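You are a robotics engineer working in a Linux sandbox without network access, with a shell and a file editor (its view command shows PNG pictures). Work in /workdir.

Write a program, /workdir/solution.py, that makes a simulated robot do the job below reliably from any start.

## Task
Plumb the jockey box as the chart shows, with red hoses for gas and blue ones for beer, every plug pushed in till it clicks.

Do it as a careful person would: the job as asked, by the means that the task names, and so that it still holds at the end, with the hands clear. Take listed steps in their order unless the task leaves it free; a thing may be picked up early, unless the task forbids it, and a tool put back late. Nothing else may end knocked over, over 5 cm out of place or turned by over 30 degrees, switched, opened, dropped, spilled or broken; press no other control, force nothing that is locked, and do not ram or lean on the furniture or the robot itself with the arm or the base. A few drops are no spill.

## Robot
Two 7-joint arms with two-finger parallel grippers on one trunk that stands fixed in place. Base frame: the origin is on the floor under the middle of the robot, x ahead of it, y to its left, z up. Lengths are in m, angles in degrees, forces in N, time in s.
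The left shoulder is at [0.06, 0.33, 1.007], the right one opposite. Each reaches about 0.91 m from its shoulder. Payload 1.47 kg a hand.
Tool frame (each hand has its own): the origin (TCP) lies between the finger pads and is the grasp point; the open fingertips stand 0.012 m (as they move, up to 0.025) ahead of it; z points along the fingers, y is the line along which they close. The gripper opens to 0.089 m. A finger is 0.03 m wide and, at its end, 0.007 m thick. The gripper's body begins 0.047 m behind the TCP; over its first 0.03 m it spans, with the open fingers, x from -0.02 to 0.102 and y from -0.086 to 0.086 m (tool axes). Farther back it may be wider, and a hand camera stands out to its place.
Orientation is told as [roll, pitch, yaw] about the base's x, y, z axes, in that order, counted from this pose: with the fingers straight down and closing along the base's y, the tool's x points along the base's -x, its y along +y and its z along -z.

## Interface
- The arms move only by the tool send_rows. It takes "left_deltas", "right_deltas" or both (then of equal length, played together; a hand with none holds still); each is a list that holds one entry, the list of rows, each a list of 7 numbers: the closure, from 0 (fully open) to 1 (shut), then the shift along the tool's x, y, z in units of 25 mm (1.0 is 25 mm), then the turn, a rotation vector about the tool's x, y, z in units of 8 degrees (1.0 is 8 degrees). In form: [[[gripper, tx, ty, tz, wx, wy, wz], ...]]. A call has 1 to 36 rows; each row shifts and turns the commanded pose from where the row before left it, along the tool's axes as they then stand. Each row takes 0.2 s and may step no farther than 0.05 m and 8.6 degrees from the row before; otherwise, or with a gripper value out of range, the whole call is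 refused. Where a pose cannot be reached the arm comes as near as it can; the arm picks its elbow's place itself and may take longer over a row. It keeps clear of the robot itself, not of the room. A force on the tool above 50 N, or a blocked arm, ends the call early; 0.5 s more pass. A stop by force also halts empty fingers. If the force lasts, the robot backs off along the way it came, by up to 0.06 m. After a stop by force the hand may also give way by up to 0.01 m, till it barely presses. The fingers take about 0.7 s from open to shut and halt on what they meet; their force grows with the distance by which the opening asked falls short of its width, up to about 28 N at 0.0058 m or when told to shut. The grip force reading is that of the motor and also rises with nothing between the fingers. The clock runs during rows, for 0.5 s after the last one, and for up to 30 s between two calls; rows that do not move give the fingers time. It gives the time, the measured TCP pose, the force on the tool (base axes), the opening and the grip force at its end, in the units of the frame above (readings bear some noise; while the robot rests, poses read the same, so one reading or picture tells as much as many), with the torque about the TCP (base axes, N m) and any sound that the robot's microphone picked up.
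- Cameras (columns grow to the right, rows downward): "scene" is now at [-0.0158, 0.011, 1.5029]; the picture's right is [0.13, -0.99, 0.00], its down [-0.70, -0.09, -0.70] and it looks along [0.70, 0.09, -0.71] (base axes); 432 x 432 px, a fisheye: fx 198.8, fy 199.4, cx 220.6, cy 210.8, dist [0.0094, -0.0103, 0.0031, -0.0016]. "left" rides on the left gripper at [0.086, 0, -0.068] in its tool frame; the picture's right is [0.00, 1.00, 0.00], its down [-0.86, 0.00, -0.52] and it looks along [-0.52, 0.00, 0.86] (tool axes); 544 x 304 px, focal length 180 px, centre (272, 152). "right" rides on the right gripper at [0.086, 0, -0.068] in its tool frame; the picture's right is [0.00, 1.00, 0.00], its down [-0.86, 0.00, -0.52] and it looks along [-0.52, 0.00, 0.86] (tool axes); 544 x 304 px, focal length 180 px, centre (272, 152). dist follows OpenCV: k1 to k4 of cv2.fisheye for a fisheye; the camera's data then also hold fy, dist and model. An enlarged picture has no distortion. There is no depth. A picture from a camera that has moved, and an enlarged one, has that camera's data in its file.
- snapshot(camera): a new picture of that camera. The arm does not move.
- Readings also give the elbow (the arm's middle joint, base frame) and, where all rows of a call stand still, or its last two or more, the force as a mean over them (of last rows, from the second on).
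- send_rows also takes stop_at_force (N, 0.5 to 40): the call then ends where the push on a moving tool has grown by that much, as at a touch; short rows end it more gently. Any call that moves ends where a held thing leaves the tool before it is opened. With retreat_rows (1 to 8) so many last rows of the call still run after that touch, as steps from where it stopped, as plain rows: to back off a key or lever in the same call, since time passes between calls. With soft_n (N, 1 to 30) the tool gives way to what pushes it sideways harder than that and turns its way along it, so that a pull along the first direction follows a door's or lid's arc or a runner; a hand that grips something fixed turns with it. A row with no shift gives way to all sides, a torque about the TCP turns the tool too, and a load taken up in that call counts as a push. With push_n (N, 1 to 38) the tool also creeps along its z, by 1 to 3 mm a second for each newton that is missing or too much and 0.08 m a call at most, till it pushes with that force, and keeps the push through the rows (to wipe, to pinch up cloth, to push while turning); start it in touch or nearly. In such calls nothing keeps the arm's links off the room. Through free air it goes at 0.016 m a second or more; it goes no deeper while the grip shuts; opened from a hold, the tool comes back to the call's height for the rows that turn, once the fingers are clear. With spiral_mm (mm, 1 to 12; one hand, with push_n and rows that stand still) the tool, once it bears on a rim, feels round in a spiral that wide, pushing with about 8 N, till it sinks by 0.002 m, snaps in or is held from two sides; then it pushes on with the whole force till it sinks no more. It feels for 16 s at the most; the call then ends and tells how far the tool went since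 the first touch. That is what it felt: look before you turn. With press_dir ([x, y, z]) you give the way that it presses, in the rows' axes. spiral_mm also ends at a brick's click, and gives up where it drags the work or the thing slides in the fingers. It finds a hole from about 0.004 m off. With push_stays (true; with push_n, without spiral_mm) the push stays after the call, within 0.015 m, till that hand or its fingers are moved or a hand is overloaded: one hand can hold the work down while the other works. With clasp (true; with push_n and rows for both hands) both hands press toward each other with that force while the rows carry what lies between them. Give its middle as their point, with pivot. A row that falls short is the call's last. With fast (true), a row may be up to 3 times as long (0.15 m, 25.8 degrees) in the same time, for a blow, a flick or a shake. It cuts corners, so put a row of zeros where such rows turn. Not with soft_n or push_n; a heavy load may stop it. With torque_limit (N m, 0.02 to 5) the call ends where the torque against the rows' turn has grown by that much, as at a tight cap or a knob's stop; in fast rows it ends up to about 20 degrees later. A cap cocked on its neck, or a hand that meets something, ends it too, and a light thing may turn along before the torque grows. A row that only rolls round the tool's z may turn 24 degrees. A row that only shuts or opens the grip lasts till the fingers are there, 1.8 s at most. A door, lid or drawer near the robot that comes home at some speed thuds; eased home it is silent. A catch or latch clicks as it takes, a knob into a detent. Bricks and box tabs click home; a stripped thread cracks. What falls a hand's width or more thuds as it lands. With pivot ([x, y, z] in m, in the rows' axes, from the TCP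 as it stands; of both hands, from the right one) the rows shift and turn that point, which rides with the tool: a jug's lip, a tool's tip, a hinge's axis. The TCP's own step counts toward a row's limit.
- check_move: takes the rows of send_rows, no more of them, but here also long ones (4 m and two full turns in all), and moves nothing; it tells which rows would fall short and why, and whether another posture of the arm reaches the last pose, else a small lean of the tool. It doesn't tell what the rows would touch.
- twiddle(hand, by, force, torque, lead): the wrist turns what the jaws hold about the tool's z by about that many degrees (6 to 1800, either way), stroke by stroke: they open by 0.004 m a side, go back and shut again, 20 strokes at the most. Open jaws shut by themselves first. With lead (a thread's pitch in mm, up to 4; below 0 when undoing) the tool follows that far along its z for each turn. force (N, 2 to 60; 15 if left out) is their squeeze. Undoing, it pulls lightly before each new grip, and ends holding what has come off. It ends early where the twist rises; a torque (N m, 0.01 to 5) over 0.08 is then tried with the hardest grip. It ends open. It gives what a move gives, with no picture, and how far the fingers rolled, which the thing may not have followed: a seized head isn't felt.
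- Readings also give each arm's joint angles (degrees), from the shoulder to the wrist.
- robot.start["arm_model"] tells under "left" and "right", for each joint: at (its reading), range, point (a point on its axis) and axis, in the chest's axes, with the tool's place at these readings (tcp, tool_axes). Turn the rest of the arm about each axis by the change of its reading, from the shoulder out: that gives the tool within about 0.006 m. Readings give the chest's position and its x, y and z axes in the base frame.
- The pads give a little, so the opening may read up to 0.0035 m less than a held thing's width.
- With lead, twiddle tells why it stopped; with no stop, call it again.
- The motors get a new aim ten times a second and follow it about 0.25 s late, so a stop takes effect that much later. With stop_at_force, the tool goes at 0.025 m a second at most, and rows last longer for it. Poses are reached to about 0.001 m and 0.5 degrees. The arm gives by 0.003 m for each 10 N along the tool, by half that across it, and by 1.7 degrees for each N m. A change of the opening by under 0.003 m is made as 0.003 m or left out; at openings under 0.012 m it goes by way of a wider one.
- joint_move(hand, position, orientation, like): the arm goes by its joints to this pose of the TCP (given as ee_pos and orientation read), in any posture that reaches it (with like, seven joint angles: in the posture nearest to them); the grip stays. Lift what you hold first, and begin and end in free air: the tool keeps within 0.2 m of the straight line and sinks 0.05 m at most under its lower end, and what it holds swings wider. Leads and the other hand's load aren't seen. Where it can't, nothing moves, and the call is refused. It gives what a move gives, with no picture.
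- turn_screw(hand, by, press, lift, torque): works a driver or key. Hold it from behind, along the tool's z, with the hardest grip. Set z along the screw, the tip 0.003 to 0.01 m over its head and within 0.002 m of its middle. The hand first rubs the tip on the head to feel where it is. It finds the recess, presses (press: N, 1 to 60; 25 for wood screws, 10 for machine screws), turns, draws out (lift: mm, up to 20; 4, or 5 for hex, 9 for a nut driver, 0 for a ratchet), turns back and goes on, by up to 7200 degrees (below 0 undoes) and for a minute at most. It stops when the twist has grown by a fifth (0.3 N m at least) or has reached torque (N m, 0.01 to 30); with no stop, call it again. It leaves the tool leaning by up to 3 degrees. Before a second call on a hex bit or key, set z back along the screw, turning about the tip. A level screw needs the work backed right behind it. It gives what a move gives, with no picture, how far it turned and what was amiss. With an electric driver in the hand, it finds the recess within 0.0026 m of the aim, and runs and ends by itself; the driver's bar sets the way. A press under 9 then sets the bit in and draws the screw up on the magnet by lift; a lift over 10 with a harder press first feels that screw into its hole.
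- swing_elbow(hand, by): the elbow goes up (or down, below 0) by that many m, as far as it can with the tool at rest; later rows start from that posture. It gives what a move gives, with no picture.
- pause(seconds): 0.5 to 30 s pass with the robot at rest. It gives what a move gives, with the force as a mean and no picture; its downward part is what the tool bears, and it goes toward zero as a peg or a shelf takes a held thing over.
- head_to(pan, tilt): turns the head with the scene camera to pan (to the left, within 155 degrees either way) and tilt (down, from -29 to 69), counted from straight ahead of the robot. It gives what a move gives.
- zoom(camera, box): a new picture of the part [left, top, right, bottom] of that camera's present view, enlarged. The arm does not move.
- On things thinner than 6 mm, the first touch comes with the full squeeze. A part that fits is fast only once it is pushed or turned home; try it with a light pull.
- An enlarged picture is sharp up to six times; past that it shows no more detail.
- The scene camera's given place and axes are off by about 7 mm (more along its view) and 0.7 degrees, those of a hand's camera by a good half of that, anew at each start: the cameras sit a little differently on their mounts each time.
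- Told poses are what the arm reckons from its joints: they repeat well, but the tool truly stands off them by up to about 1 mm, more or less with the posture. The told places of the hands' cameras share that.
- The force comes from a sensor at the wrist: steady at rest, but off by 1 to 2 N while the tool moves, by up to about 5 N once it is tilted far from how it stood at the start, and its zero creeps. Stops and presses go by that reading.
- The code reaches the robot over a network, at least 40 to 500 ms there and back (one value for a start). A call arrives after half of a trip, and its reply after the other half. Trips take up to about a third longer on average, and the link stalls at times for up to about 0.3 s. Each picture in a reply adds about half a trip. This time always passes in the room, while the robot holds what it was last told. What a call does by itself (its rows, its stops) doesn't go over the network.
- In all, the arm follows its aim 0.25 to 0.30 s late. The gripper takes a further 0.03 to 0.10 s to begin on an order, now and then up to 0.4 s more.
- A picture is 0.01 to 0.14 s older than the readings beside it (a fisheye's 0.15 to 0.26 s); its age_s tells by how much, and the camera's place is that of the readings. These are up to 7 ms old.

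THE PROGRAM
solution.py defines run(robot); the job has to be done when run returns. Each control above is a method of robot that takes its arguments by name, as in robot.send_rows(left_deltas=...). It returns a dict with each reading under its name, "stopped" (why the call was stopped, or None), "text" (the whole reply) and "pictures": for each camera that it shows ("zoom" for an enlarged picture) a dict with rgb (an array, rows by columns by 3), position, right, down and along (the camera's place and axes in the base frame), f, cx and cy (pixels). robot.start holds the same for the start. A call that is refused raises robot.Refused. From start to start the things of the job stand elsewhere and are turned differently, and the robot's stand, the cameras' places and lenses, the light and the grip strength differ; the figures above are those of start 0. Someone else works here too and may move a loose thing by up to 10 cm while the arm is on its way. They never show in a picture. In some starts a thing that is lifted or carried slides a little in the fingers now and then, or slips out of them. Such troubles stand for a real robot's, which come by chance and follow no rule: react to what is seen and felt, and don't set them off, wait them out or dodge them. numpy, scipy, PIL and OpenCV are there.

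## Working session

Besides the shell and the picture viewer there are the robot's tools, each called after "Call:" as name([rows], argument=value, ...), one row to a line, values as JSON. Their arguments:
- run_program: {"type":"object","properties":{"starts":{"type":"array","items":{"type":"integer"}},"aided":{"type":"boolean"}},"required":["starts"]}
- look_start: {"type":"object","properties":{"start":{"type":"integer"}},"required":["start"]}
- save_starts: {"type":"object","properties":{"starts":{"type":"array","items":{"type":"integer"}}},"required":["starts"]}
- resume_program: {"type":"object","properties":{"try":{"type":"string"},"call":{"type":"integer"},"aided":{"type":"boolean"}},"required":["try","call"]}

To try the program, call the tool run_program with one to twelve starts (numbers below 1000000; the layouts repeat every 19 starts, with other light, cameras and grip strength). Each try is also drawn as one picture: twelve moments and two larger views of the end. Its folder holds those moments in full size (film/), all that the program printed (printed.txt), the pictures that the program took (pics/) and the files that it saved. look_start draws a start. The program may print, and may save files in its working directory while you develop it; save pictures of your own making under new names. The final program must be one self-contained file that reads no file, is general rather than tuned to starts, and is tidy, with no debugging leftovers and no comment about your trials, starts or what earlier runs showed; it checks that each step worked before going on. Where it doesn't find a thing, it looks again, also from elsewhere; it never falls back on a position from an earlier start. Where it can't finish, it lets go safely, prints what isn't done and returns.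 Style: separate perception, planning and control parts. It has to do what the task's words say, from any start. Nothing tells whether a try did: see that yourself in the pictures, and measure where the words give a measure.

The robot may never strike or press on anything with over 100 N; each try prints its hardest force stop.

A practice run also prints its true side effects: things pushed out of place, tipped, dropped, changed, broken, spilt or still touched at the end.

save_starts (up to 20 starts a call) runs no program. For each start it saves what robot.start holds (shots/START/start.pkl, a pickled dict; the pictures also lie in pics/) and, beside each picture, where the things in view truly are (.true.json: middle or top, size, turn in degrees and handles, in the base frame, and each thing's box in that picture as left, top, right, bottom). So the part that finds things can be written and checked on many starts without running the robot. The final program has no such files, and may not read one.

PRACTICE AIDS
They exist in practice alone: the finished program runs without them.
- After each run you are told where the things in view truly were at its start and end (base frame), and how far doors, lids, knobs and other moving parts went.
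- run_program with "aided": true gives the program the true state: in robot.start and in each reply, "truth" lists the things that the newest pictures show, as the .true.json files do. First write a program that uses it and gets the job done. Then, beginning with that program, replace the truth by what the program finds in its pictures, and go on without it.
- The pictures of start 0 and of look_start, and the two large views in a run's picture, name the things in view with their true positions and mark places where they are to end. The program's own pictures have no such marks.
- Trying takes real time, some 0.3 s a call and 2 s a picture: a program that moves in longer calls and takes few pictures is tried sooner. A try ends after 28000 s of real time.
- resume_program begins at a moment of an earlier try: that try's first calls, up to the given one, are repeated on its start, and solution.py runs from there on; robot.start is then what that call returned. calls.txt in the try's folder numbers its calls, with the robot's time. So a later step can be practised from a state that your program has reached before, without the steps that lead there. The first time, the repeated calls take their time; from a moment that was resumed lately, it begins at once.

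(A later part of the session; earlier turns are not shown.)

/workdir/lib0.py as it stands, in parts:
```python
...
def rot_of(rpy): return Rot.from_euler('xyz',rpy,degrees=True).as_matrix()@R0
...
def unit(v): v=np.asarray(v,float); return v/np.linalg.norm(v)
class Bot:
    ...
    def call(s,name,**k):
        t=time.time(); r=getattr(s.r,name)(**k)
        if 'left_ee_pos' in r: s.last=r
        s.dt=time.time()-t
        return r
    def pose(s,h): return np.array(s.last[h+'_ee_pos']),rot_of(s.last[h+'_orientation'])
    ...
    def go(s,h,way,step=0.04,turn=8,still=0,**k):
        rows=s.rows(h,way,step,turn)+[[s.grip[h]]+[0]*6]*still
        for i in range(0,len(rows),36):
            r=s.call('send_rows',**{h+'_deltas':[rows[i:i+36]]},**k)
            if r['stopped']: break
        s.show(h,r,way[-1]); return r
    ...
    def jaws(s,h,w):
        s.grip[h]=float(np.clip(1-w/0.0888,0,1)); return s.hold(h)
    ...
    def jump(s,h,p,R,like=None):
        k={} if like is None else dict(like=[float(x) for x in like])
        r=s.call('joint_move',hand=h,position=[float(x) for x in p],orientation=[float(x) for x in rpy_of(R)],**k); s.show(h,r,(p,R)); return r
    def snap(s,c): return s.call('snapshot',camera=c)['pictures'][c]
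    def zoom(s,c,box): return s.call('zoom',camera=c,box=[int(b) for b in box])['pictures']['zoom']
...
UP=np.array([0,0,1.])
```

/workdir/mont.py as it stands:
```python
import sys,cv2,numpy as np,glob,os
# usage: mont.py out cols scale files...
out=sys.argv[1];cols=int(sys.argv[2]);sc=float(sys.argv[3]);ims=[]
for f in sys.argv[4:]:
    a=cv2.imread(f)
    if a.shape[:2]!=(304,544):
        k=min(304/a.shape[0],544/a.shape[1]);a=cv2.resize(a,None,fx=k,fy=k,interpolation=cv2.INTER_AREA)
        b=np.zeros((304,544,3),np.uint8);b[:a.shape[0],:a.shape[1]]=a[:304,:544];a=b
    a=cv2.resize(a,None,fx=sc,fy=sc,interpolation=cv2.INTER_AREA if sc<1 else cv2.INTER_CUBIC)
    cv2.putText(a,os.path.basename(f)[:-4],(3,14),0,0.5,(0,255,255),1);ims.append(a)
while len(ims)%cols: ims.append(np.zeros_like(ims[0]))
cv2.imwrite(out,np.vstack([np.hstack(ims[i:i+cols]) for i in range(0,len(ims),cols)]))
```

```bash
cd /workdir; head -16 runs/005_start4/printed.txt;  python3 mont.py v/a.png 3 1 $(ls runs/005_start4/pics/*.png | grep -v 000_)
```

```text
t1.5 (0.5s) right [ 0.2492 -0.4501  1.0998] [0.3, -0.2, 0.0] err [-0.8 -0.1 -0.2] 0.4 F[-0.2, 0.1, -0.2] T[-0.01, -0.03, 0.0] w0.0888 g0.1 q[50.4, -73.5, -31.0, 129.4, -33.5, 116.8, -156.1] []
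t2.9 (0.3s) left [0.384  0.0768 1.1655] [0.0, 0.0, 0.0]  F[0.0, 0.0, 0.0] T[0.0, 0.0, 0.0] w0.0316 g0.0 q[37.8, -10.0, 0.2, 94.9, 0.0, 95.1, -142.0] []
t7.1 (1.0s) left [0.3111 0.2498 0.7865] [0.0, -12.0, 99.8] err [ 0.2  0.1 -0.6] 0.1 F[0.2, 0.0, -0.1] T[-0.01, 0.04, 0.01] w0.0316 g0.0 q[12.1, -13.1, 12.0, 164.7, -12.5, 35.5, -45.9] []
t9.6 (0.7s) left [0.3117 0.2495 0.7675] [-0.1, -11.8, 99.7] err [ 0.8 -0.2 10.4] 0.2 F[0.2, 0.0, 0.7] T[-0.02, 0.04, 0.01] w0.0316 g0.1 q[10.6, -8.3, 12.6, 164.9, -16.2, 30.6, -42.9] ["stopped in row 7 (left hand): the force on the tool changed by as much as was asked; the commanded pose now lies on the row's line, as far along as the tool got"]
touch [ 0.00076478 -0.0002144   0.0004152 ]
t11.1 (0.4s) left [0.3116 0.2496 0.7675] [-0.1, -11.8, 99.7]  F[0.4, 0.0, 0.4] T[-0.04, 0.05, 0.02] w0.0316 g0.1 q[10.6, -8.4, 12.6, 164.9, -16.2, 30.6, -42.8] []
t12.1 (0.3s) left [0.3112 0.2497 0.7692] [-0.1, -11.8, 99.6] err [-0.5  0.2 -0.3] 0.3 F[0.0, 0.0, 0.2] T[-0.02, 0.0, 0.0] w0.0316 g0.1 q[10.8, -8.9, 12.5, 164.9, -15.8, 31.1, -43.2] []
t13.3 (0.6s) left [0.3116 0.2496 0.7693] [0.3, -12.1, 99.6]  F[0.1, 0.0, 0.5] T[-0.02, 0.0, 0.0] w0.0168 g27.9 q[10.8, -8.5, 12.5, 164.5, -15.6, 31.7, -43.4] []
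tip in tool [-0.0339435   0.00057546  0.02855287] [-0.97778071  0.0011762   0.20962705]
t15.0 (1.1s) left [0.3103 0.2496 0.8694] [0.3, -12.1, 99.6] err [-1.3  0.   0.1] 0.0 F[0.1, 0.0, 0.0] T[-0.02, 0.03, 0.0] w0.0168 g27.8 q[15.5, -28.4, 9.8, 159.7, -6.3, 55.6, -52.6] []
t19.5 (3.3s) left [0.4197 0.063  0.8129] [-0.2, -12.3, 9.0] err [ 0.9 -0.5 -0.2] 0.4 F[0.0, 0.3, -0.4] T[-0.03, 0.0, -0.02] w0.0168 g27.7 q[29.9, 7.1, 8.4, 139.7, -22.7, 26.5, -113.1] []
t22.1 (1.0s) left [0.4322 0.0663 0.8135] [0.1, -11.9, 9.0] err [0.5 0.8 0.4] 0.1 F[0.0, 0.1, -0.1] T[-0.01, -0.01, -0.01] w0.0168 g28.1 q[28.9, 8.3, 8.1, 137.9, -21.7, 27.3, -115.4] []
t23.5 (0.8s) left [0.4334 0.0657 0.8135] [0.1, -11.9, 9.0] err [-0.2 -0.1  0.4] 0.1 F[0.0, 0.1, -0.2] T[-0.02, 0.0, -0.01] w0.0168 g28.0 q[28.9, 8.5, 8.1, 137.6, -21.7, 27.4, -115.4] []
t24.9 (0.9s) left [0.4361 0.0659 0.8126] [-0.1, -12.3, 9.1] err [ 0.5 -0.2 -0.5] 0.3 F[0.0, 0.1, -0.2] T[-0.01, 0.0, -0.01] w0.0168 g28.2 q[28.9, 8.8, 7.9, 137.6, -22.3, 26.7, -115.0] []
t26.3 (1.0s) left [0.4372 0.0664 0.8125] [0.2, -11.8, 9.0] err [-0.4 -0.  -0.6] 0.3 F[0.1, 0.1, 0.0] T[-0.01, 0.01, 0.0] w0.0168 g27.3 q[28.6, 9.1, 8.0, 137.0, -21.7, 27.4, -115.8] []
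t27.7 (0.8s) left [0.4394 0.067  0.8136] [-0.1, -12.2, 9.1] err [-0.2  0.3  0.5] 0.2 F[0.1, 0.2, -0.2] T[-0.02, 0.0, -0.01] w0.0164 g28.3 q[28.6, 9.0, 7.8, 137.1, -22.0, 27.0, -115.6] []
```

View /workdir/v/a.png

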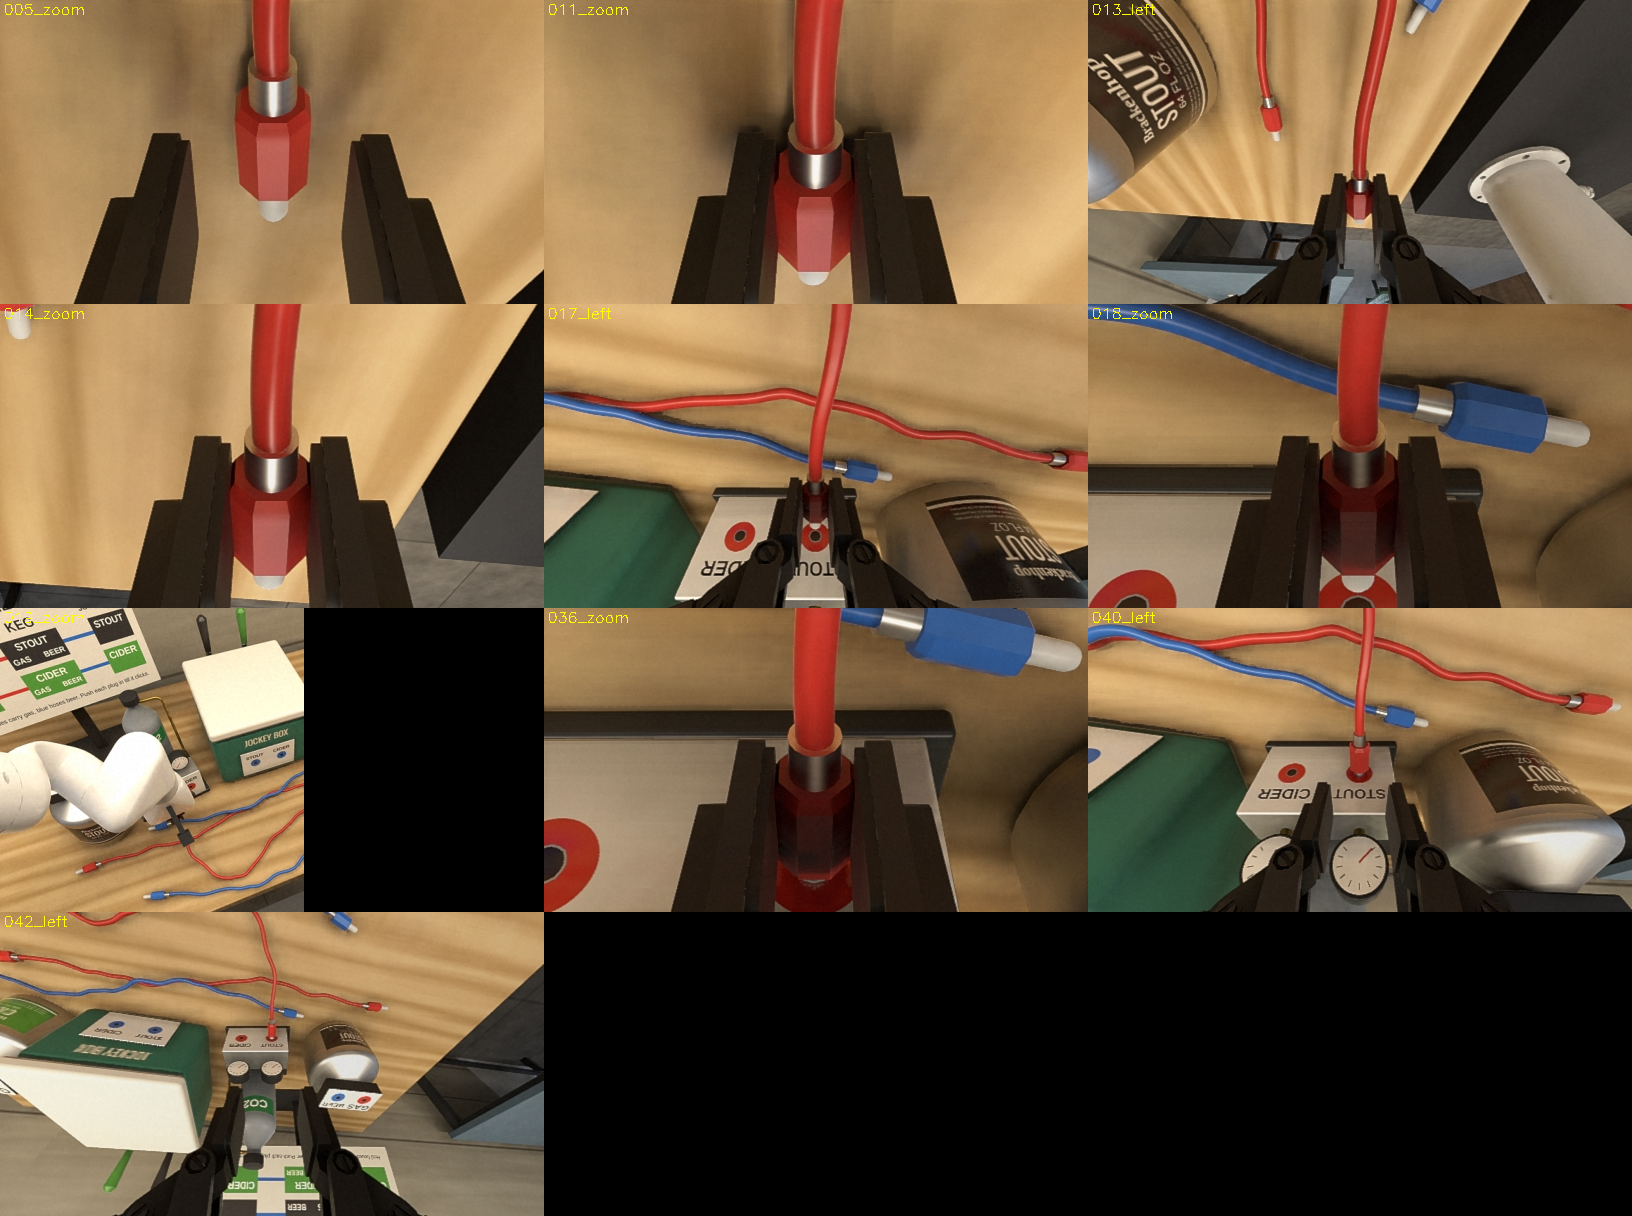

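```bash
cd /workdir; tail -9 runs/005_start4/calls.txt; cat > exp.py <<'E'
def run(robot):
    b=Bot(robot); h='left'; b.grip[h]=1
    p,Q=b.pose(h)
    n=unit([np.cos(np.radians(9)),np.sin(np.radians(9)),0])
    for d in np.arange(0.003,0.02,0.0015):
        r=b.go(h,[(p+n*d,Q)],still=2)
        if np.linalg.norm(r['left_ft_force'])>32: break
    print(r['text'])
    b.zoom(h,[182,150,362,250])
    p,Q=b.pose(h)
    for d in [0.003,0.006,0.008,0.01,0.012]:
        r=b.go(h,[(p-n*d,Q)],still=2)
        if r['left_ft_force'][0]>5: break
    b.jaws(h,0.035)
    p,R=b.pose(h)
    b.go(h,[(p+UP*0.05,R)])
    b.zoom(h,[222,110,322,190])
    b.go(h,[(p+UP*0.25-n*0.1,R)])
    b.jump(h,[0.44,0.0,0.87],rot_of([0,0,50]))
    b.snap(h)
    b.zoom(h,[182,100,362,200])
E
cat lib0.py exp.py > solution.py
```

```text
27 36.0 s send_rows
28 37.4 s send_rows
29 38.8 s send_rows
30 39.1 s zoom
31 40.8 s send_rows
32 42.0 s send_rows
33 42.2 s snapshot
34 44.3 s send_rows
35 44.5 s snapshot
```

Call:
resume_program(try="runs/005_start4", call=29, aided=true)

```text
start 4: the program ran to its end; ended at 61 s after 18 calls; force stops 0; side effects: none; picture: runs/006_start4/film.png
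truly, at the start (base frame, m): blue hose middle [0.253, -0.181, 0.744]; blue hose plug middle [0.276, 0.153, 0.748], turned 142.0 degrees; blue hose plug middle [0.275, -0.52, 0.748], turned -3.0 degrees; red hose middle [0.327, -0.075, 0.746]; red hose plug middle [0.309, 0.261, 0.748], turned 169.0 degrees; red hose plug middle [0.208, -0.376, 0.749], turned -132.0 degrees; blue hose middle [0.439, -0.229, 0.747]; blue hose plug middle [0.442, 0.11, 0.748], turned 180.0 degrees; blue hose plug middle [0.424, -0.565, 0.748], turned -17.0 degrees; red hose middle [0.405, -0.064, 0.744]; red hose plug middle [0.399, 0.281, 0.748], turned -175.0 degrees; red hose plug middle [0.415, -0.409, 0.748], turned -165.0 degrees; twin gas regulator middle [0.566, 0.055, 0.873], turned -81.0 degrees; small stout keg middle [0.515, 0.23, 0.823], turned -90.0 degrees; jockey box middle [0.664, -0.197, 0.874], turned -91.0 degrees; small cider keg middle [0.56, -0.426, 0.823], turned -95.0 degrees
truly, at the end (base frame, m): blue hose middle [0.253, -0.181, 0.744]; blue hose plug middle [0.276, 0.153, 0.748], turned 137.0 degrees; blue hose plug middle [0.275, -0.52, 0.748], turned -13.0 degrees; red hose middle [0.313, -0.135, 0.754]; red hose plug middle [0.47, 0.072, 0.791], turned 16.0 degrees; red hose plug middle [0.195, -0.407, 0.748], turned 180.0 degrees; blue hose middle [0.439, -0.229, 0.747]; blue hose plug middle [0.442, 0.11, 0.748], turned 180.0 degrees; blue hose plug middle [0.424, -0.565, 0.748], turned -17.0 degrees; red hose middle [0.405, -0.064, 0.744]; red hose plug middle [0.399, 0.281, 0.748], turned -175.0 degrees; red hose plug middle [0.415, -0.409, 0.748], turned -165.0 degrees; twin gas regulator middle [0.566, 0.055, 0.873], turned -81.0 degrees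; small stout keg middle [0.515, 0.23, 0.823], turned -90.0 degrees; jockey box middle [0.664, -0.197, 0.874], turned -91.0 degrees; plumbing chart middle [0.76, 0.203, 0.943], turned -83.0 degrees
 -11.6, 8.7] err [-2.9 -0.6  0. ] 0.2 F[-36.4, 3.1, 11.9] T[0.07, 0.6, 0.28] w0.0168 g27.9 q[26.7, 11.9, 8.0, 133.1, -21.0, 28.6, -119.0] []
time_s: 47.3
left_ee_pos: [0.4603, 0.0698, 0.8128]
left_orientation: [0.5, -11.6, 8.7]
left_ft_force: [-36.4, 3.1, 11.9]
left_mean force: [-36.25, 3.1, 11.93]
left_torque: [0.07, 0.6, 0.28]
left_width: 0.0168
left_gripper_force: 27.9
left_joint angles: [26.7, 11.9, 8.0, 133.1, -21.0, 28.6, -119.0]
left_elbow: [0.1559, 0.273, 1.2831]
right_ee_pos: [0.2488, -0.4501, 1.1004]
right_orientation: [0.0, -0.1, 0.1]
right_ft_force: [-0.3, -0.3, -0.1]
right_mean force: [-0.08, -0.09, -0.08]
right_torque: [0.03, -0.04, 0.0]
right_width: 0.0888
right_gripper_force: 0.0
right_joint angles: [50.5, -73.3, -31.0, 129.3, -33.6, 116.9, -156.1]
right_elbow: [-0.0901, -0.5539, 1.1341]
left joints allow a turn about the tool's z of: [60.0, -350.0]
chest position: [-0.0009, -0.0, 1.007]
chest axes: [[1.0, 0.0, 0.001], [0.0, 1.0, 0.0], [-0.001, 0.0, 1.0]]
head pan, tilt: [-23.0, 59.4]
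t49.1 (0.9s) left [0.4604 0.0698 0.8128] [0.4, -11.6, 8.8] err [3.1 0.5 0. ] 0.1 F[-31.9, 2.6, 10.0] T[0.04, 0.63, 0.25] w0.0168 g28.4 q[26.7, 11.8, 7.9, 133.2, -21.0, 28.4, -118.9] []
t50.5 (0.9s) left [0.4602 0.07   0.8126] [0.0, -12.1, 8.9] err [ 5.8  1.1 -0.2] 0.7 F[-18.9, 0.7, 4.2] T[-0.01, 0.51, 0.11] w0.0168 g28.1 q[26.9, 11.6, 7.7, 133.9, -21.6, 27.5, -118.2] []
t51.8 (0.9s) left [0.4601 0.0698 0.8125] [0.3, -12.2, 8.9] err [ 7.7  1.3 -0.3] 0.7 F[-4.6, 1.4, -0.8] T[-0.06, 0.3, 0.06] w0.0168 g27.8 q[27.1, 11.6, 7.6, 133.8, -21.9, 27.8, -117.7] []
t53.2 (1.1s) left [0.4585 0.0698 0.8126] [-0.1, -12.2, 9.1] err [ 8.1  1.6 -0.2] 0.9 F[13.5, -1.0, -9.2] T[-0.11, 0.11, -0.12] w0.0164 g28.4 q[27.1, 11.1, 7.6, 134.4, -21.9, 27.2, -117.6] []
t54.8 (1.3s) left [0.4585 0.0697 0.8127] [-0.1, -12.1, 9.1]  F[0.0, 0.0, 0.0] T[-0.01, -0.01, 0.0] w0.0345 g0.0 q[27.0, 11.2, 7.8, 134.2, -21.7, 27.3, -117.7] []
t56.0 (0.4s) left [0.451  0.0687 0.8637] [0.4, -12.3, 8.6] err [-7.5 -1.   1. ] 0.7 F[-0.2, 0.1, -0.1] T[-0.02, -0.02, -0.01] w0.0345 g0.1 q[26.5, 3.7, 9.9, 133.6, -16.7, 35.4, -122.0] []
t58.4 (0.7s) left [0.3605 0.0544 1.0625] [0.0, -12.1, 9.1] err [ 0.8  0.3 -0.2] 0.1 F[0.1, 0.2, -0.3] T[-0.04, 0.02, -0.02] w0.0345 g0.1 q[31.6, -20.3, 13.8, 123.2, -5.4, 69.5, -124.4] []
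t60.1 (0.8s) left [4.398e-01 3.000e-04 8.692e-01] [0.1, 0.1, 50.0] err [-0.2  0.3 -0.8] 0.1 F[-0.6, 0.6, -0.2] T[-0.07, -0.05, -0.01] w0.0348 g0.0 q[35.1, 13.1, 6.1, 117.7, -1.7, 49.5, -87.8] []
```

```bash
cd /workdir; head -7 runs/006_start4/printed.txt;  python3 mont.py v/a.png 2 1 $(ls runs/006_start4/pics/*.png | tail -4)
```

```text
t40.2 (0.8s) left [0.4537 0.069  0.8133] [0.5, -11.5, 8.8] err [-2.1 -0.3  0.5] 0.2 F[-15.7, 2.4, 2.7] T[0.03, 0.3, 0.16] w0.0168 g28.0 q[27.4, 11.0, 7.9, 134.2, -21.0, 28.5, -118.2] []
t41.6 (0.8s) left [0.4547 0.0688 0.8135] [0.6, -11.3, 8.7] err [-2.5 -0.7  0.7] 0.4 F[-20.0, 3.1, 4.3] T[0.06, 0.37, 0.22] w0.0168 g27.9 q[27.2, 11.2, 8.0, 133.8, -20.7, 28.8, -118.6] []
t43.0 (1.1s) left [0.4551 0.0689 0.8133] [0.4, -11.7, 8.7] err [-3.6 -0.8  0.5] 0.1 F[-28.1, 3.7, 9.0] T[0.09, 0.44, 0.28] w0.0168 g27.7 q[27.2, 11.2, 7.9, 134.1, -21.1, 28.2, -118.4] []
t44.4 (1.4s) left [0.4603 0.0698 0.8129] [0.5, -11.4, 8.8] err [ 0.1 -0.2  0.1] 0.3 F[-27.1, 3.0, 8.3] T[0.0, 0.51, 0.22] w0.0168 g28.2 q[26.8, 11.9, 7.9, 133.1, -20.7, 28.7, -119.1] ['heard: snap']
t45.8 (1.0s) left [0.4602 0.0698 0.8128] [0.6, -11.7, 8.6] err [-1.5 -0.4  0. ] 0.3 F[-29.5, 2.9, 9.0] T[0.01, 0.61, 0.3] w0.0168 g28.1 q[26.9, 11.8, 7.8, 133.2, -21.3, 28.6, -118.7] []
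t47.3 (0.9s) left [0.4603 0.0698 0.8128] [0.5, -11.6, 8.7] err [-2.9 -0.6  0. ] 0.2 F[-36.4, 3.1, 11.9] T[0.07, 0.6, 0.28] w0.0168 g27.9 q[26.7, 11.9, 8.0, 133.1, -21.0, 28.6, -119.0] []
time_s: 47.3
```

View /workdir/v/a.png

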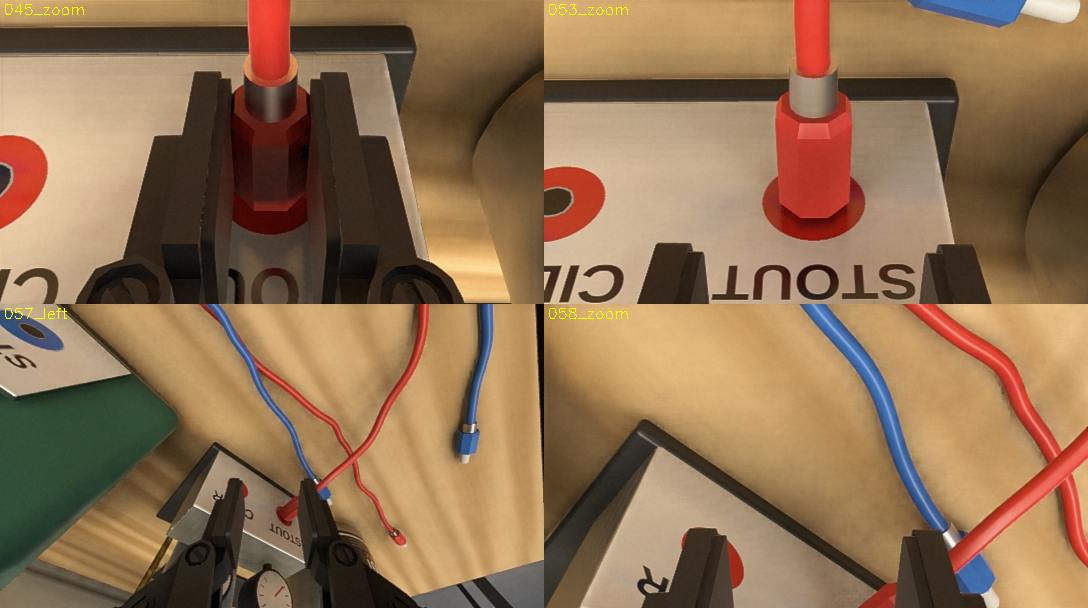

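```bash
cd /workdir; cat > exp.py <<'E'
import pickle
def run(robot):
    b=Bot(robot); log={'start':{k:v for k,v in robot.start.items() if k!='pictures'}}
    def keep(name,r,cam):
        log[name]=dict(r['pictures'][cam],truth=r.get('truth'),state={k:v for k,v in b.last.items() if k not in('pictures','truth')}); print(name,b.dt)
    for h,s in(('left',1),('right',-1)):
        b.jump(h,[0.22,0.52*s,1.12],rot_of([0,0,45*s]),like=[40,-65,-30,130,-30,110,-115])
    b.call('head_to',pan=0,tilt=57)
    keep('scene',b.call('snapshot',camera='scene'),'scene')
    c=log['scene']
    def box(u,v,half):
        return [int(c['cx']+u-half),int(c['cy']+v-half),int(c['cx']+u+half),int(c['cy']+v+half)]
    for i,u in enumerate((-100,0,100)):
        keep(f'z{i}',b.call('zoom',camera='scene',box=box(u,-5,62)),'zoom')
    keep('chart',b.call('zoom',camera='scene',box=box(-50,-75,55)),'zoom')
    for h,s in(('left',1),('right',-1)):
        b.jump(h,[0.36,0.2*s,1.02],rot_of([0,-10,0]),like=[50,-28,-21,125,-10,75,-140])
        keep(h+'_a',b.call('snapshot',camera=h),h)
        b.go(h,[([0.36,0.2*s,0.90],rot_of([0,10,90*s]))])
        keep(h+'_open',b.call('zoom',camera=h,box=[162,150,382,273]),'zoom')
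        b.jaws(h,0.03)
        keep(h+'_narrow',b.call('zoom',camera=h,box=[222,160,322,216]),'zoom')
        b.jaws(h,0.09)
        b.jump(h,[0.22,0.52*s,1.12],rot_of([0,0,45*s]),like=[40,-65,-30,130,-30,110,-115])
    pickle.dump(log,open('log.pkl','wb'))
E
cat lib0.py exp.py > solution.py
```

```text
(no output)
```

Call:
run_program(starts=[19,20,21], aided=true)

```text
start 19: the program ran to its end; ended at 32 s after 24 calls; force stops 0; side effects: none; picture: runs/007_start19/film.png
truly, at the start (base frame, m): blue hose middle [0.47, 0.097, 0.744]; blue hose plug middle [0.468, 0.443, 0.748], turned 178.0 degrees; blue hose plug middle [0.469, -0.248, 0.748], turned 176.0 degrees; red hose middle [0.511, 0.102, 0.744]; red hose plug middle [0.518, 0.448, 0.748], turned 176.0 degrees; red hose plug middle [0.505, -0.243, 0.748], turned 177.0 degrees; blue hose middle [0.579, 0.021, 0.744]; blue hose plug middle [0.562, 0.366, 0.748], turned 176.0 degrees; blue hose plug middle [0.595, -0.324, 0.748], turned 127.0 degrees; red hose middle [0.6, 0.141, 0.744]; red hose plug middle [0.581, 0.486, 0.748], turned 166.0 degrees; red hose plug middle [0.617, -0.204, 0.748], turned 129.0 degrees
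truly, at the end (base frame, m): blue hose middle [0.47, 0.097, 0.744]; blue hose plug middle [0.468, 0.443, 0.748], turned 178.0 degrees; blue hose plug middle [0.469, -0.248, 0.748], turned 176.0 degrees; red hose middle [0.511, 0.102, 0.744]; red hose plug middle [0.518, 0.448, 0.748], turned 176.0 degrees; red hose plug middle [0.505, -0.243, 0.748], turned 177.0 degrees; blue hose middle [0.579, 0.021, 0.744]; blue hose plug middle [0.562, 0.366, 0.748], turned 176.0 degrees; blue hose plug middle [0.595, -0.324, 0.748], turned 127.0 degrees; red hose middle [0.6, 0.141, 0.744]; red hose plug middle [0.581, 0.486, 0.748], turned 166.0 degrees; red hose plug middle [0.617, -0.204, 0.748], turned 129.0 degrees
t2.0 (0.8s) left [0.2196 0.5201 1.1199] [0.0, -0.3, 45.0] err [-0.4  0.1 -0.1] 0.3 F[0.3, -0.3, 0.1] T[0.06, 0.05, 0.01] w0.0889 g0.0 q[38.0, -70.7, -32.9, 123.0, -36.1, 118.8, -128.5] []
t4.4 (1.0s) right [ 0.2196 -0.5197  1.1198] [-0.1, -0.1, -44.9] err [-0.4  0.3 -0.2] 0.2 F[0.1, 0.4, 0.4] T[-0.06, 0.02, 0.0] w0.0889 g0.0 q[37.8, -70.5, -32.9, 123.0, -35.9, 118.9, -128.7] []
scene 0.8551802635192871
z0 0.5222828388214111
z1 0.4961557388305664
z2 0.4340193271636963
chart 0.4473111629486084
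t9.7 (0.7s) left [0.36   0.1999 1.0196] [0.3, -9.7, 0.0] err [ 0.  -0.1 -0.4] 0.4 F[0.1, 0.1, 0.0] T[-0.02, 0.03, 0.0] w0.0889 g0.0 q[48.0, -39.2, -16.9, 142.9, -17.6, 68.0, -140.4] []
left_a 0.3201570510864258
t13.3 (1.0s) left [0.361  0.2001 0.9006] [-0.2, 10.2, 90.3] err [1.  0.1 0.6] 0.4 F[-0.2, -0.2, 0.2] T[0.05, -0.04, 0.01] w0.0889 g0.0 q[32.0, -26.5, -13.9, 154.5, 4.5, 47.7, -73.3] []
left_open 0.5299239158630371
t15.4 (0.6s) left [0.3609 0.2    0.9008] [-0.4, 10.2, 90.1]  F[-0.2, -0.1, 0.0] T[0.02, -0.03, 0.01] w0.0295 g0.2 q[32.1, -26.6, -13.9, 154.6, 4.5, 47.7, -73.4] []
left_narrow 0.32907724380493164
t17.6 (0.6s) left [0.3609 0.2    0.9008] [-0.4, 10.2, 90.1]  F[-0.2, -0.2, 0.0] T[0.04, -0.03, 0.01] w0.0886 g0.1 q[32.1, -26.6, -13.9, 154.6, 4.5, 47.7, -73.4] []
t19.9 (1.0s) left [0.2194 0.5201 1.1198] [-0.3, -0.1, 45.2] err [-0.6  0.1 -0.2] 0.4 F[0.2, -0.2, 0.0] T[0.05, 0.04, 0.0] w0.0886 g0.0 q[37.6, -70.6, -33.0, 122.9, -35.8, 118.6, -128.6] []
t21.9 (0.8s) right [ 0.3601 -0.1995  1.0193] [0.0, -10.1, -0.1] err [ 0.1  0.5 -0.7] 0.1 F[-0.1, 0.1, 0.2] T[0.0, -0.01, 0.0] w0.0889 g0.1 q[47.8, -39.5, -16.8, 143.2, -17.6, 67.5, -140.2] []
right_a 0.3267323970794678
t25.5 (1.0s) right [ 0.3593 -0.2012  0.9004] [-0.2, 10.0, -90.0] err [-0.7 -1.2  0.4] 0.2 F[0.0, -0.1, 0.2] T[0.0, 0.0, 0.0] w0.0889 g0.1 q[31.9, -26.4, -13.9, 154.3, 4.5, 48.4, -73.7] []
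right_open 0.7343013286590576
t27.5 (0.5s) right [ 0.3591 -0.2012  0.9006] [-0.1, 10.0, -89.8]  F[0.0, 0.1, 0.0] T[-0.01, -0.01, 0.0] w0.0295 g0.1 q[32.0, -26.5, -13.9, 154.4, 4.4, 48.4, -73.8] []
right_narrow 0.30393218994140625
t29.5 (0.6s) right [ 0.3592 -0.2012  0.9006] [-0.1, 10.0, -89.8]  F[0.1, -0.2, 0.3] T[0.01, 0.01, 0.01] w0.0886 g0.1 q[32.0, -26.5, -13.9, 154.4, 4.4, 48.4, -73.8] []
t32.0 (1.0s) right [ 0.2198 -0.5202  1.1196] [0.3, -0.2, -45.3] err [-0.2 -0.2 -0.4] 0.5 F[0.1, 0.0, 0.2] T[-0.02, 0.02, 0.0] w0.0886 g0.0 q[37.5, -70.6, -33.0, 123.1, -35.9, 118.5, -128.6] []

start 20: the program ran to its end; ended at 27 s after 24 calls; force stops 0; side effects: none; picture: runs/007_start20/film.png
truly, at the start (base frame, m): blue hose middle [0.447, -0.043, 0.744]; blue hose plug middle [0.499, 0.298, 0.748], turned -174.0 degrees; blue hose plug middle [0.393, -0.384, 0.748], turned -172.0 degrees; red hose middle [0.457, 0.243, 0.744]; red hose plug middle [0.532, 0.582, 0.748], turned 152.0 degrees; red hose plug middle [0.392, -0.098, 0.748], turned 167.0 degrees; blue hose middle [0.364, 0.047, 0.744]; blue hose plug middle [0.419, 0.388, 0.748], turned 169.0 degrees; blue hose plug middle [0.308, -0.294, 0.748], turned 167.0 degrees; red hose middle [0.473, 0.157, 0.746]; red hose plug middle [0.446, 0.497, 0.748], turned -35.0 degrees; red hose plug middle [0.471, -0.182, 0.748], turned 174.0 degrees; small cider keg middle [0.576, -0.23, 0.823], turned -88.0 degrees; twin gas regulator middle [0.63, 0.25, 0.873], turned -94.0 degrees
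truly, at the end (base frame, m): blue hose middle [0.447, -0.043, 0.744]; blue hose plug middle [0.499, 0.298, 0.748], turned -174.0 degrees; blue hose plug middle [0.393, -0.384, 0.748], turned -172.0 degrees; red hose middle [0.457, 0.243, 0.744]; red hose plug middle [0.532, 0.582, 0.748], turned 152.0 degrees; red hose plug middle [0.392, -0.098, 0.748], turned 167.0 degrees; blue hose middle [0.364, 0.047, 0.744]; blue hose plug middle [0.419, 0.388, 0.748], turned 169.0 degrees; blue hose plug middle [0.308, -0.294, 0.748], turned 167.0 degrees; red hose middle [0.473, 0.157, 0.746]; red hose plug middle [0.446, 0.497, 0.748], turned -35.0 degrees; red hose plug middle [0.471, -0.182, 0.748], turned 174.0 degrees
t1.5 (0.6s) left [0.2193 0.5207 1.12  ] [-0.3, 0.2, 45.3] err [-0.7  0.7  0. ] 0.5 F[0.3, 0.4, 0.1] T[-0.04, 0.04, 0.0] w0.0887 g0.1 q[37.7, -70.5, -33.2, 122.6, -35.7, 118.8, -128.6] []
t4.1 (0.9s) right [ 0.2198 -0.52    1.1202] [-0.1, 0.0, -44.8] err [-0.2  0.   0.2] 0.2 F[-0.2, 0.2, 0.5] T[-0.01, -0.03, 0.0] w0.0887 g0.2 q[37.8, -70.4, -33.0, 122.9, -35.9, 118.9, -128.9] []
scene 0.7476375102996826
z0 0.40912318229675293
z1 0.5039474964141846
z2 0.3806266784667969
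chart 0.37793493270874023
t7.8 (0.8s) left [0.3601 0.1998 1.0198] [0.0, -10.1, 0.0] err [ 0.1 -0.2 -0.2] 0.1 F[0.3, 0.3, 0.1] T[-0.03, 0.06, -0.01] w0.0887 g0.1 q[48.1, -39.6, -17.1, 143.1, -17.7, 67.6, -140.3] []
left_a 0.32026004791259766
t10.9 (1.2s) left [0.3598 0.2001 0.8995] [0.0, 9.9, 90.2] err [-0.2  0.1 -0.5] 0.2 F[0.2, 0.1, 0.3] T[0.01, 0.03, 0.0] w0.0887 g0.1 q[32.1, -26.3, -13.9, 154.4, 4.3, 48.0, -73.1] []
left_open 0.5780048370361328
t12.2 (0.4s) left [0.3598 0.2001 0.8998] [0.0, 9.9, 90.1]  F[-0.2, 0.1, 0.1] T[0.0, -0.02, 0.01] w0.0295 g0.2 q[32.1, -26.4, -13.9, 154.5, 4.3, 48.0, -73.2] []
left_narrow 0.32781243324279785
t13.9 (0.5s) left [0.3598 0.2001 0.8998] [0.0, 9.9, 90.1]  F[-0.1, 0.1, 0.2] T[-0.01, -0.01, 0.0] w0.0884 g0.0 q[32.1, -26.4, -13.9, 154.5, 4.3, 48.0, -73.2] []
t16.1 (0.9s) left [0.2201 0.5195 1.1202] [-0.1, 0.0, 45.0] err [ 0.1 -0.5  0.2] 0.1 F[0.4, -0.6, -0.1] T[0.08, 0.05, 0.0] w0.0884 g0.0 q[37.7, -70.4, -33.0, 122.8, -35.8, 118.7, -128.7] []
t18.7 (1.1s) right [ 0.3595 -0.1996  1.0198] [0.1, -9.8, 0.0] err [-0.5  0.4 -0.2] 0.2 F[0.0, 0.4, 0.4] T[-0.06, 0.0, -0.02] w0.0887 g0.1 q[48.1, -39.5, -17.0, 143.0, -17.5, 67.8, -140.3] []
right_a 0.32952070236206055
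t21.8 (1.1s) right [ 0.3609 -0.2005  0.9001] [0.3, 9.8, -90.0] err [ 0.9 -0.5  0.1] 0.4 F[-0.2, 0.4, 0.0] T[-0.07, -0.04, 0.0] w0.0887 g0.1 q[32.0, -26.3, -13.8, 154.4, 4.1, 47.8, -73.3] []
right_open 0.5092108249664307
t23.4 (0.5s) right [ 0.3607 -0.2008  0.9001] [0.2, 9.8, -90.1]  F[0.2, 0.6, 0.2] T[-0.08, 0.03, 0.01] w0.0295 g0.1 q[32.0, -26.4, -13.8, 154.4, 4.1, 47.9, -73.2] []
right_narrow 0.2847170829772949
t24.9 (0.4s) right [ 0.3607 -0.2008  0.9001] [0.2, 9.8, -90.1]  F[0.0, 0.5, 0.1] T[-0.07, 0.0, 0.0] w0.0887 g0.0 q[32.0, -26.4, -13.8, 154.4, 4.1, 47.9, -73.2] []
t27.1 (0.7s) right [ 0.2197 -0.52    1.12  ] [0.4, -0.1, -45.0] err [-0.3  0.   0. ] 0.4 F[-0.4, 0.0, 0.0] T[0.0, -0.06, 0.0] w0.0887 g0.1 q[37.7, -70.7, -33.0, 122.9, -35.8, 118.6, -128.8] []

start 21: the program ran to its end; ended at 27 s after 24 calls; force stops 0; side effects: none; picture: runs/007_start21/film.png
truly, at the start (base frame, m): blue hose middle [0.357, -0.087, 0.744]; blue hose plug middle [0.347, 0.259, 0.748], turned 180.0 degrees; blue hose plug middle [0.365, -0.432, 0.748], turned 177.0 degrees; red hose middle [0.396, 0.034, 0.744]; red hose plug middle [0.369, 0.379, 0.748], turned -178.0 degrees; red hose plug middle [0.424, -0.31, 0.748], turned -178.0 degrees; blue hose middle [0.496, -0.144, 0.746]; blue hose plug middle [0.518, 0.194, 0.748], turned -91.0 degrees; blue hose plug middle [0.497, -0.482, 0.748], turned -155.0 degrees; red hose middle [0.478, 0.038, 0.746]; red hose plug middle [0.475, 0.383, 0.748], turned -166.0 degrees; red hose plug middle [0.491, -0.307, 0.748], turned -154.0 degrees
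truly, at the end (base frame, m): blue hose middle [0.357, -0.087, 0.744]; blue hose plug middle [0.347, 0.259, 0.748], turned 180.0 degrees; blue hose plug middle [0.365, -0.432, 0.748], turned 177.0 degrees; red hose middle [0.396, 0.034, 0.744]; red hose plug middle [0.369, 0.379, 0.748], turned -178.0 degrees; red hose plug middle [0.424, -0.31, 0.748], turned -178.0 degrees; blue hose middle [0.496, -0.144, 0.746]; blue hose plug middle [0.518, 0.194, 0.748], turned -91.0 degrees; blue hose plug middle [0.497, -0.482, 0.748], turned -155.0 degrees; red hose middle [0.478, 0.038, 0.746]; red hose plug middle [0.475, 0.383, 0.748], turned -166.0 degrees; red hose plug middle [0.491, -0.307, 0.748], turned -154.0 degrees
t1.9 (0.9s) left [0.2203 0.52   1.12  ] [-0.4, 0.1, 45.0] err [0.3 0.  0. ] 0.4 F[0.0, 0.0, 0.1] T[-0.01, 0.0, 0.0] w0.0888 g0.1 q[37.8, -70.5, -33.2, 122.8, -35.8, 118.6, -128.7] []
t3.5 (0.6s) right [ 0.2201 -0.5203  1.1196] [0.0, -0.1, -45.0] err [ 0.1 -0.3 -0.4] 0.1 F[-0.2, 0.1, -0.2] T[0.0, -0.03, 0.01] w0.0888 g0.1 q[37.7, -70.4, -33.0, 123.0, -35.9, 118.6, -128.8] []
scene 0.6389694213867188
z0 0.4825868606567383
z1 0.47829389572143555
z2 0.42293715476989746
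chart 0.36107301712036133
t7.8 (0.8s) left [0.36   0.2001 1.02  ] [0.3, -10.0, -0.1] err [0.  0.1 0. ] 0.3 F[-0.2, 0.2, -0.2] T[-0.04, -0.03, -0.01] w0.0888 g0.0 q[48.1, -39.5, -16.9, 143.0, -17.9, 67.8, -140.2] []
left_a 0.3035240173339844
t11.1 (1.0s) left [0.3595 0.1995 0.8996] [0.1, 10.4, 90.4] err [-0.5 -0.5 -0.4] 0.6 F[0.0, -0.2, 0.2] T[0.04, -0.01, 0.0] w0.0888 g0.0 q[32.2, -26.5, -14.2, 154.6, 4.8, 47.8, -73.4] []
left_open 0.5267429351806641
t12.6 (0.4s) left [0.3603 0.1994 0.8997] [0.0, 10.4, 90.2]  F[0.0, -0.1, -0.4] T[0.0, -0.01, 0.0] w0.0297 g0.0 q[32.3, -26.4, -14.2, 154.5, 4.8, 47.8, -73.5] []
left_narrow 0.2892422676086426
t14.0 (0.4s) left [0.3603 0.1994 0.8997] [0.0, 10.4, 90.2]  F[-0.1, 0.0, -0.4] T[0.0, -0.01, 0.0] w0.0888 g0.1 q[32.3, -26.4, -14.2, 154.5, 4.8, 47.8, -73.5] []
t16.3 (0.9s) left [0.2196 0.5204 1.1201] [-0.1, 0.0, 45.2] err [-0.4  0.4  0.1] 0.2 F[0.3, 0.1, -0.1] T[-0.02, 0.05, 0.0] w0.0888 g0.0 q[37.7, -70.4, -33.1, 122.8, -35.8, 118.8, -128.6] []
t18.2 (0.9s) right [ 0.3604 -0.1996  1.0199] [-0.1, -9.7, -0.1] err [ 0.4  0.4 -0.1] 0.3 F[-0.3, -0.3, 0.2] T[0.05, -0.06, 0.01] w0.0888 g0.1 q[48.3, -39.3, -17.3, 142.8, -17.7, 68.0, -140.2] []
right_a 0.3082916736602783
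t21.4 (0.9s) right [ 0.3597 -0.2001  0.8998] [0.2, 10.3, -90.0] err [-0.3 -0.1 -0.2] 0.4 F[0.1, -0.5, 0.2] T[0.06, 0.01, 0.01] w0.0888 g0.1 q[32.3, -26.7, -14.3, 154.8, 4.5, 47.6, -73.5] []
right_open 0.5327389240264893
t22.9 (0.4s) right [ 0.3602 -0.2     0.9   ] [0.3, 10.3, -89.9]  F[-0.2, -0.3, 0.1] T[0.04, -0.04, 0.0] w0.0297 g0.2 q[32.4, -26.6, -14.3, 154.7, 4.4, 47.6, -73.7] []
right_narrow 0.31684136390686035
t24.4 (0.5s) right [ 0.3602 -0.2     0.9   ] [0.3, 10.3, -89.9]  F[-0.3, 0.0, 0.2] T[0.0, -0.05, -0.01] w0.0888 g0.1 q[32.4, -26.6, -14.3, 154.7, 4.4, 47.6, -73.7] []
t26.6 (0.9s) right [ 0.2194 -0.5203  1.1203] [0.2, -0.2, -45.0] err [-0.6 -0.3  0.3] 0.3 F[0.1, 0.0, 0.3] T[0.0, 0.02, 0.0] w0.0888 g0.0 q[37.6, -70.6, -32.9, 122.9, -35.8, 118.6, -128.9] []
```

```bash
cd /workdir; ls runs; ls runs/*start19; cut -c1-230 runs/*start19/printed.txt; python3 mont.py v/a.png 4 0.8 $(ls runs/*start19/pics/*.png | grep -v 000_)
```

```text
002_start1
003_start4
004_start4
005_start4
006_start4
007_start19
007_start20
007_start21
calls.txt
film
film.png
log.pkl
pics
printed.txt
solution.py
t2.0 (0.8s) left [0.2196 0.5201 1.1199] [0.0, -0.3, 45.0] err [-0.4  0.1 -0.1] 0.3 F[0.3, -0.3, 0.1] T[0.06, 0.05, 0.01] w0.0889 g0.0 q[38.0, -70.7, -32.9, 123.0, -36.1, 118.8, -128.5] []
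t4.4 (1.0s) right [ 0.2196 -0.5197  1.1198] [-0.1, -0.1, -44.9] err [-0.4  0.3 -0.2] 0.2 F[0.1, 0.4, 0.4] T[-0.06, 0.02, 0.0] w0.0889 g0.0 q[37.8, -70.5, -32.9, 123.0, -35.9, 118.9, -128.7] []
scene 0.8551802635192871
z0 0.5222828388214111
z1 0.4961557388305664
z2 0.4340193271636963
chart 0.4473111629486084
t9.7 (0.7s) left [0.36   0.1999 1.0196] [0.3, -9.7, 0.0] err [ 0.  -0.1 -0.4] 0.4 F[0.1, 0.1, 0.0] T[-0.02, 0.03, 0.0] w0.0889 g0.0 q[48.0, -39.2, -16.9, 142.9, -17.6, 68.0, -140.4] []
left_a 0.3201570510864258
t13.3 (1.0s) left [0.361  0.2001 0.9006] [-0.2, 10.2, 90.3] err [1.  0.1 0.6] 0.4 F[-0.2, -0.2, 0.2] T[0.05, -0.04, 0.01] w0.0889 g0.0 q[32.0, -26.5, -13.9, 154.5, 4.5, 47.7, -73.3] []
left_open 0.5299239158630371
t15.4 (0.6s) left [0.3609 0.2    0.9008] [-0.4, 10.2, 90.1]  F[-0.2, -0.1, 0.0] T[0.02, -0.03, 0.01] w0.0295 g0.2 q[32.1, -26.6, -13.9, 154.6, 4.5, 47.7, -73.4] []
left_narrow 0.32907724380493164
t17.6 (0.6s) left [0.3609 0.2    0.9008] [-0.4, 10.2, 90.1]  F[-0.2, -0.2, 0.0] T[0.04, -0.03, 0.01] w0.0886 g0.1 q[32.1, -26.6, -13.9, 154.6, 4.5, 47.7, -73.4] []
t19.9 (1.0s) left [0.2194 0.5201 1.1198] [-0.3, -0.1, 45.2] err [-0.6  0.1 -0.2] 0.4 F[0.2, -0.2, 0.0] T[0.05, 0.04, 0.0] w0.0886 g0.0 q[37.6, -70.6, -33.0, 122.9, -35.8, 118.6, -128.6] []
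t21.9 (0.8s) right [ 0.3601 -0.1995  1.0193] [0.0, -10.1, -0.1] err [ 0.1  0.5 -0.7] 0.1 F[-0.1, 0.1, 0.2] T[0.0, -0.01, 0.0] w0.0889 g0.1 q[47.8, -39.5, -16.8, 143.2, -17.6, 67.5, -140.2] []
right_a 0.3267323970794678
t25.5 (1.0s) right [ 0.3593 -0.2012  0.9004] [-0.2, 10.0, -90.0] err [-0.7 -1.2  0.4] 0.2 F[0.0, -0.1, 0.2] T[0.0, 0.0, 0.0] w0.0889 g0.1 q[31.9, -26.4, -13.9, 154.3, 4.5, 48.4, -73.7] []
right_open 0.7343013286590576
t27.5 (0.5s) right [ 0.3591 -0.2012  0.9006] [-0.1, 10.0, -89.8]  F[0.0, 0.1, 0.0] T[-0.01, -0.01, 0.0] w0.0295 g0.1 q[32.0, -26.5, -13.9, 154.4, 4.4, 48.4, -73.8] []
right_narrow 0.30393218994140625
t29.5 (0.6s) right [ 0.3592 -0.2012  0.9006] [-0.1, 10.0, -89.8]  F[0.1, -0.2, 0.3] T[0.01, 0.01, 0.01] w0.0886 g0.1 q[32.0, -26.5, -13.9, 154.4, 4.4, 48.4, -73.8] []
t32.0 (1.0s) right [ 0.2198 -0.5202  1.1196] [0.3, -0.2, -45.3] err [-0.2 -0.2 -0.4] 0.5 F[0.1, 0.0, 0.2] T[-0.02, 0.02, 0.0] w0.0886 g0.0 q[37.5, -70.6, -33.0, 123.1, -35.9, 118.5, -128.6] []
```

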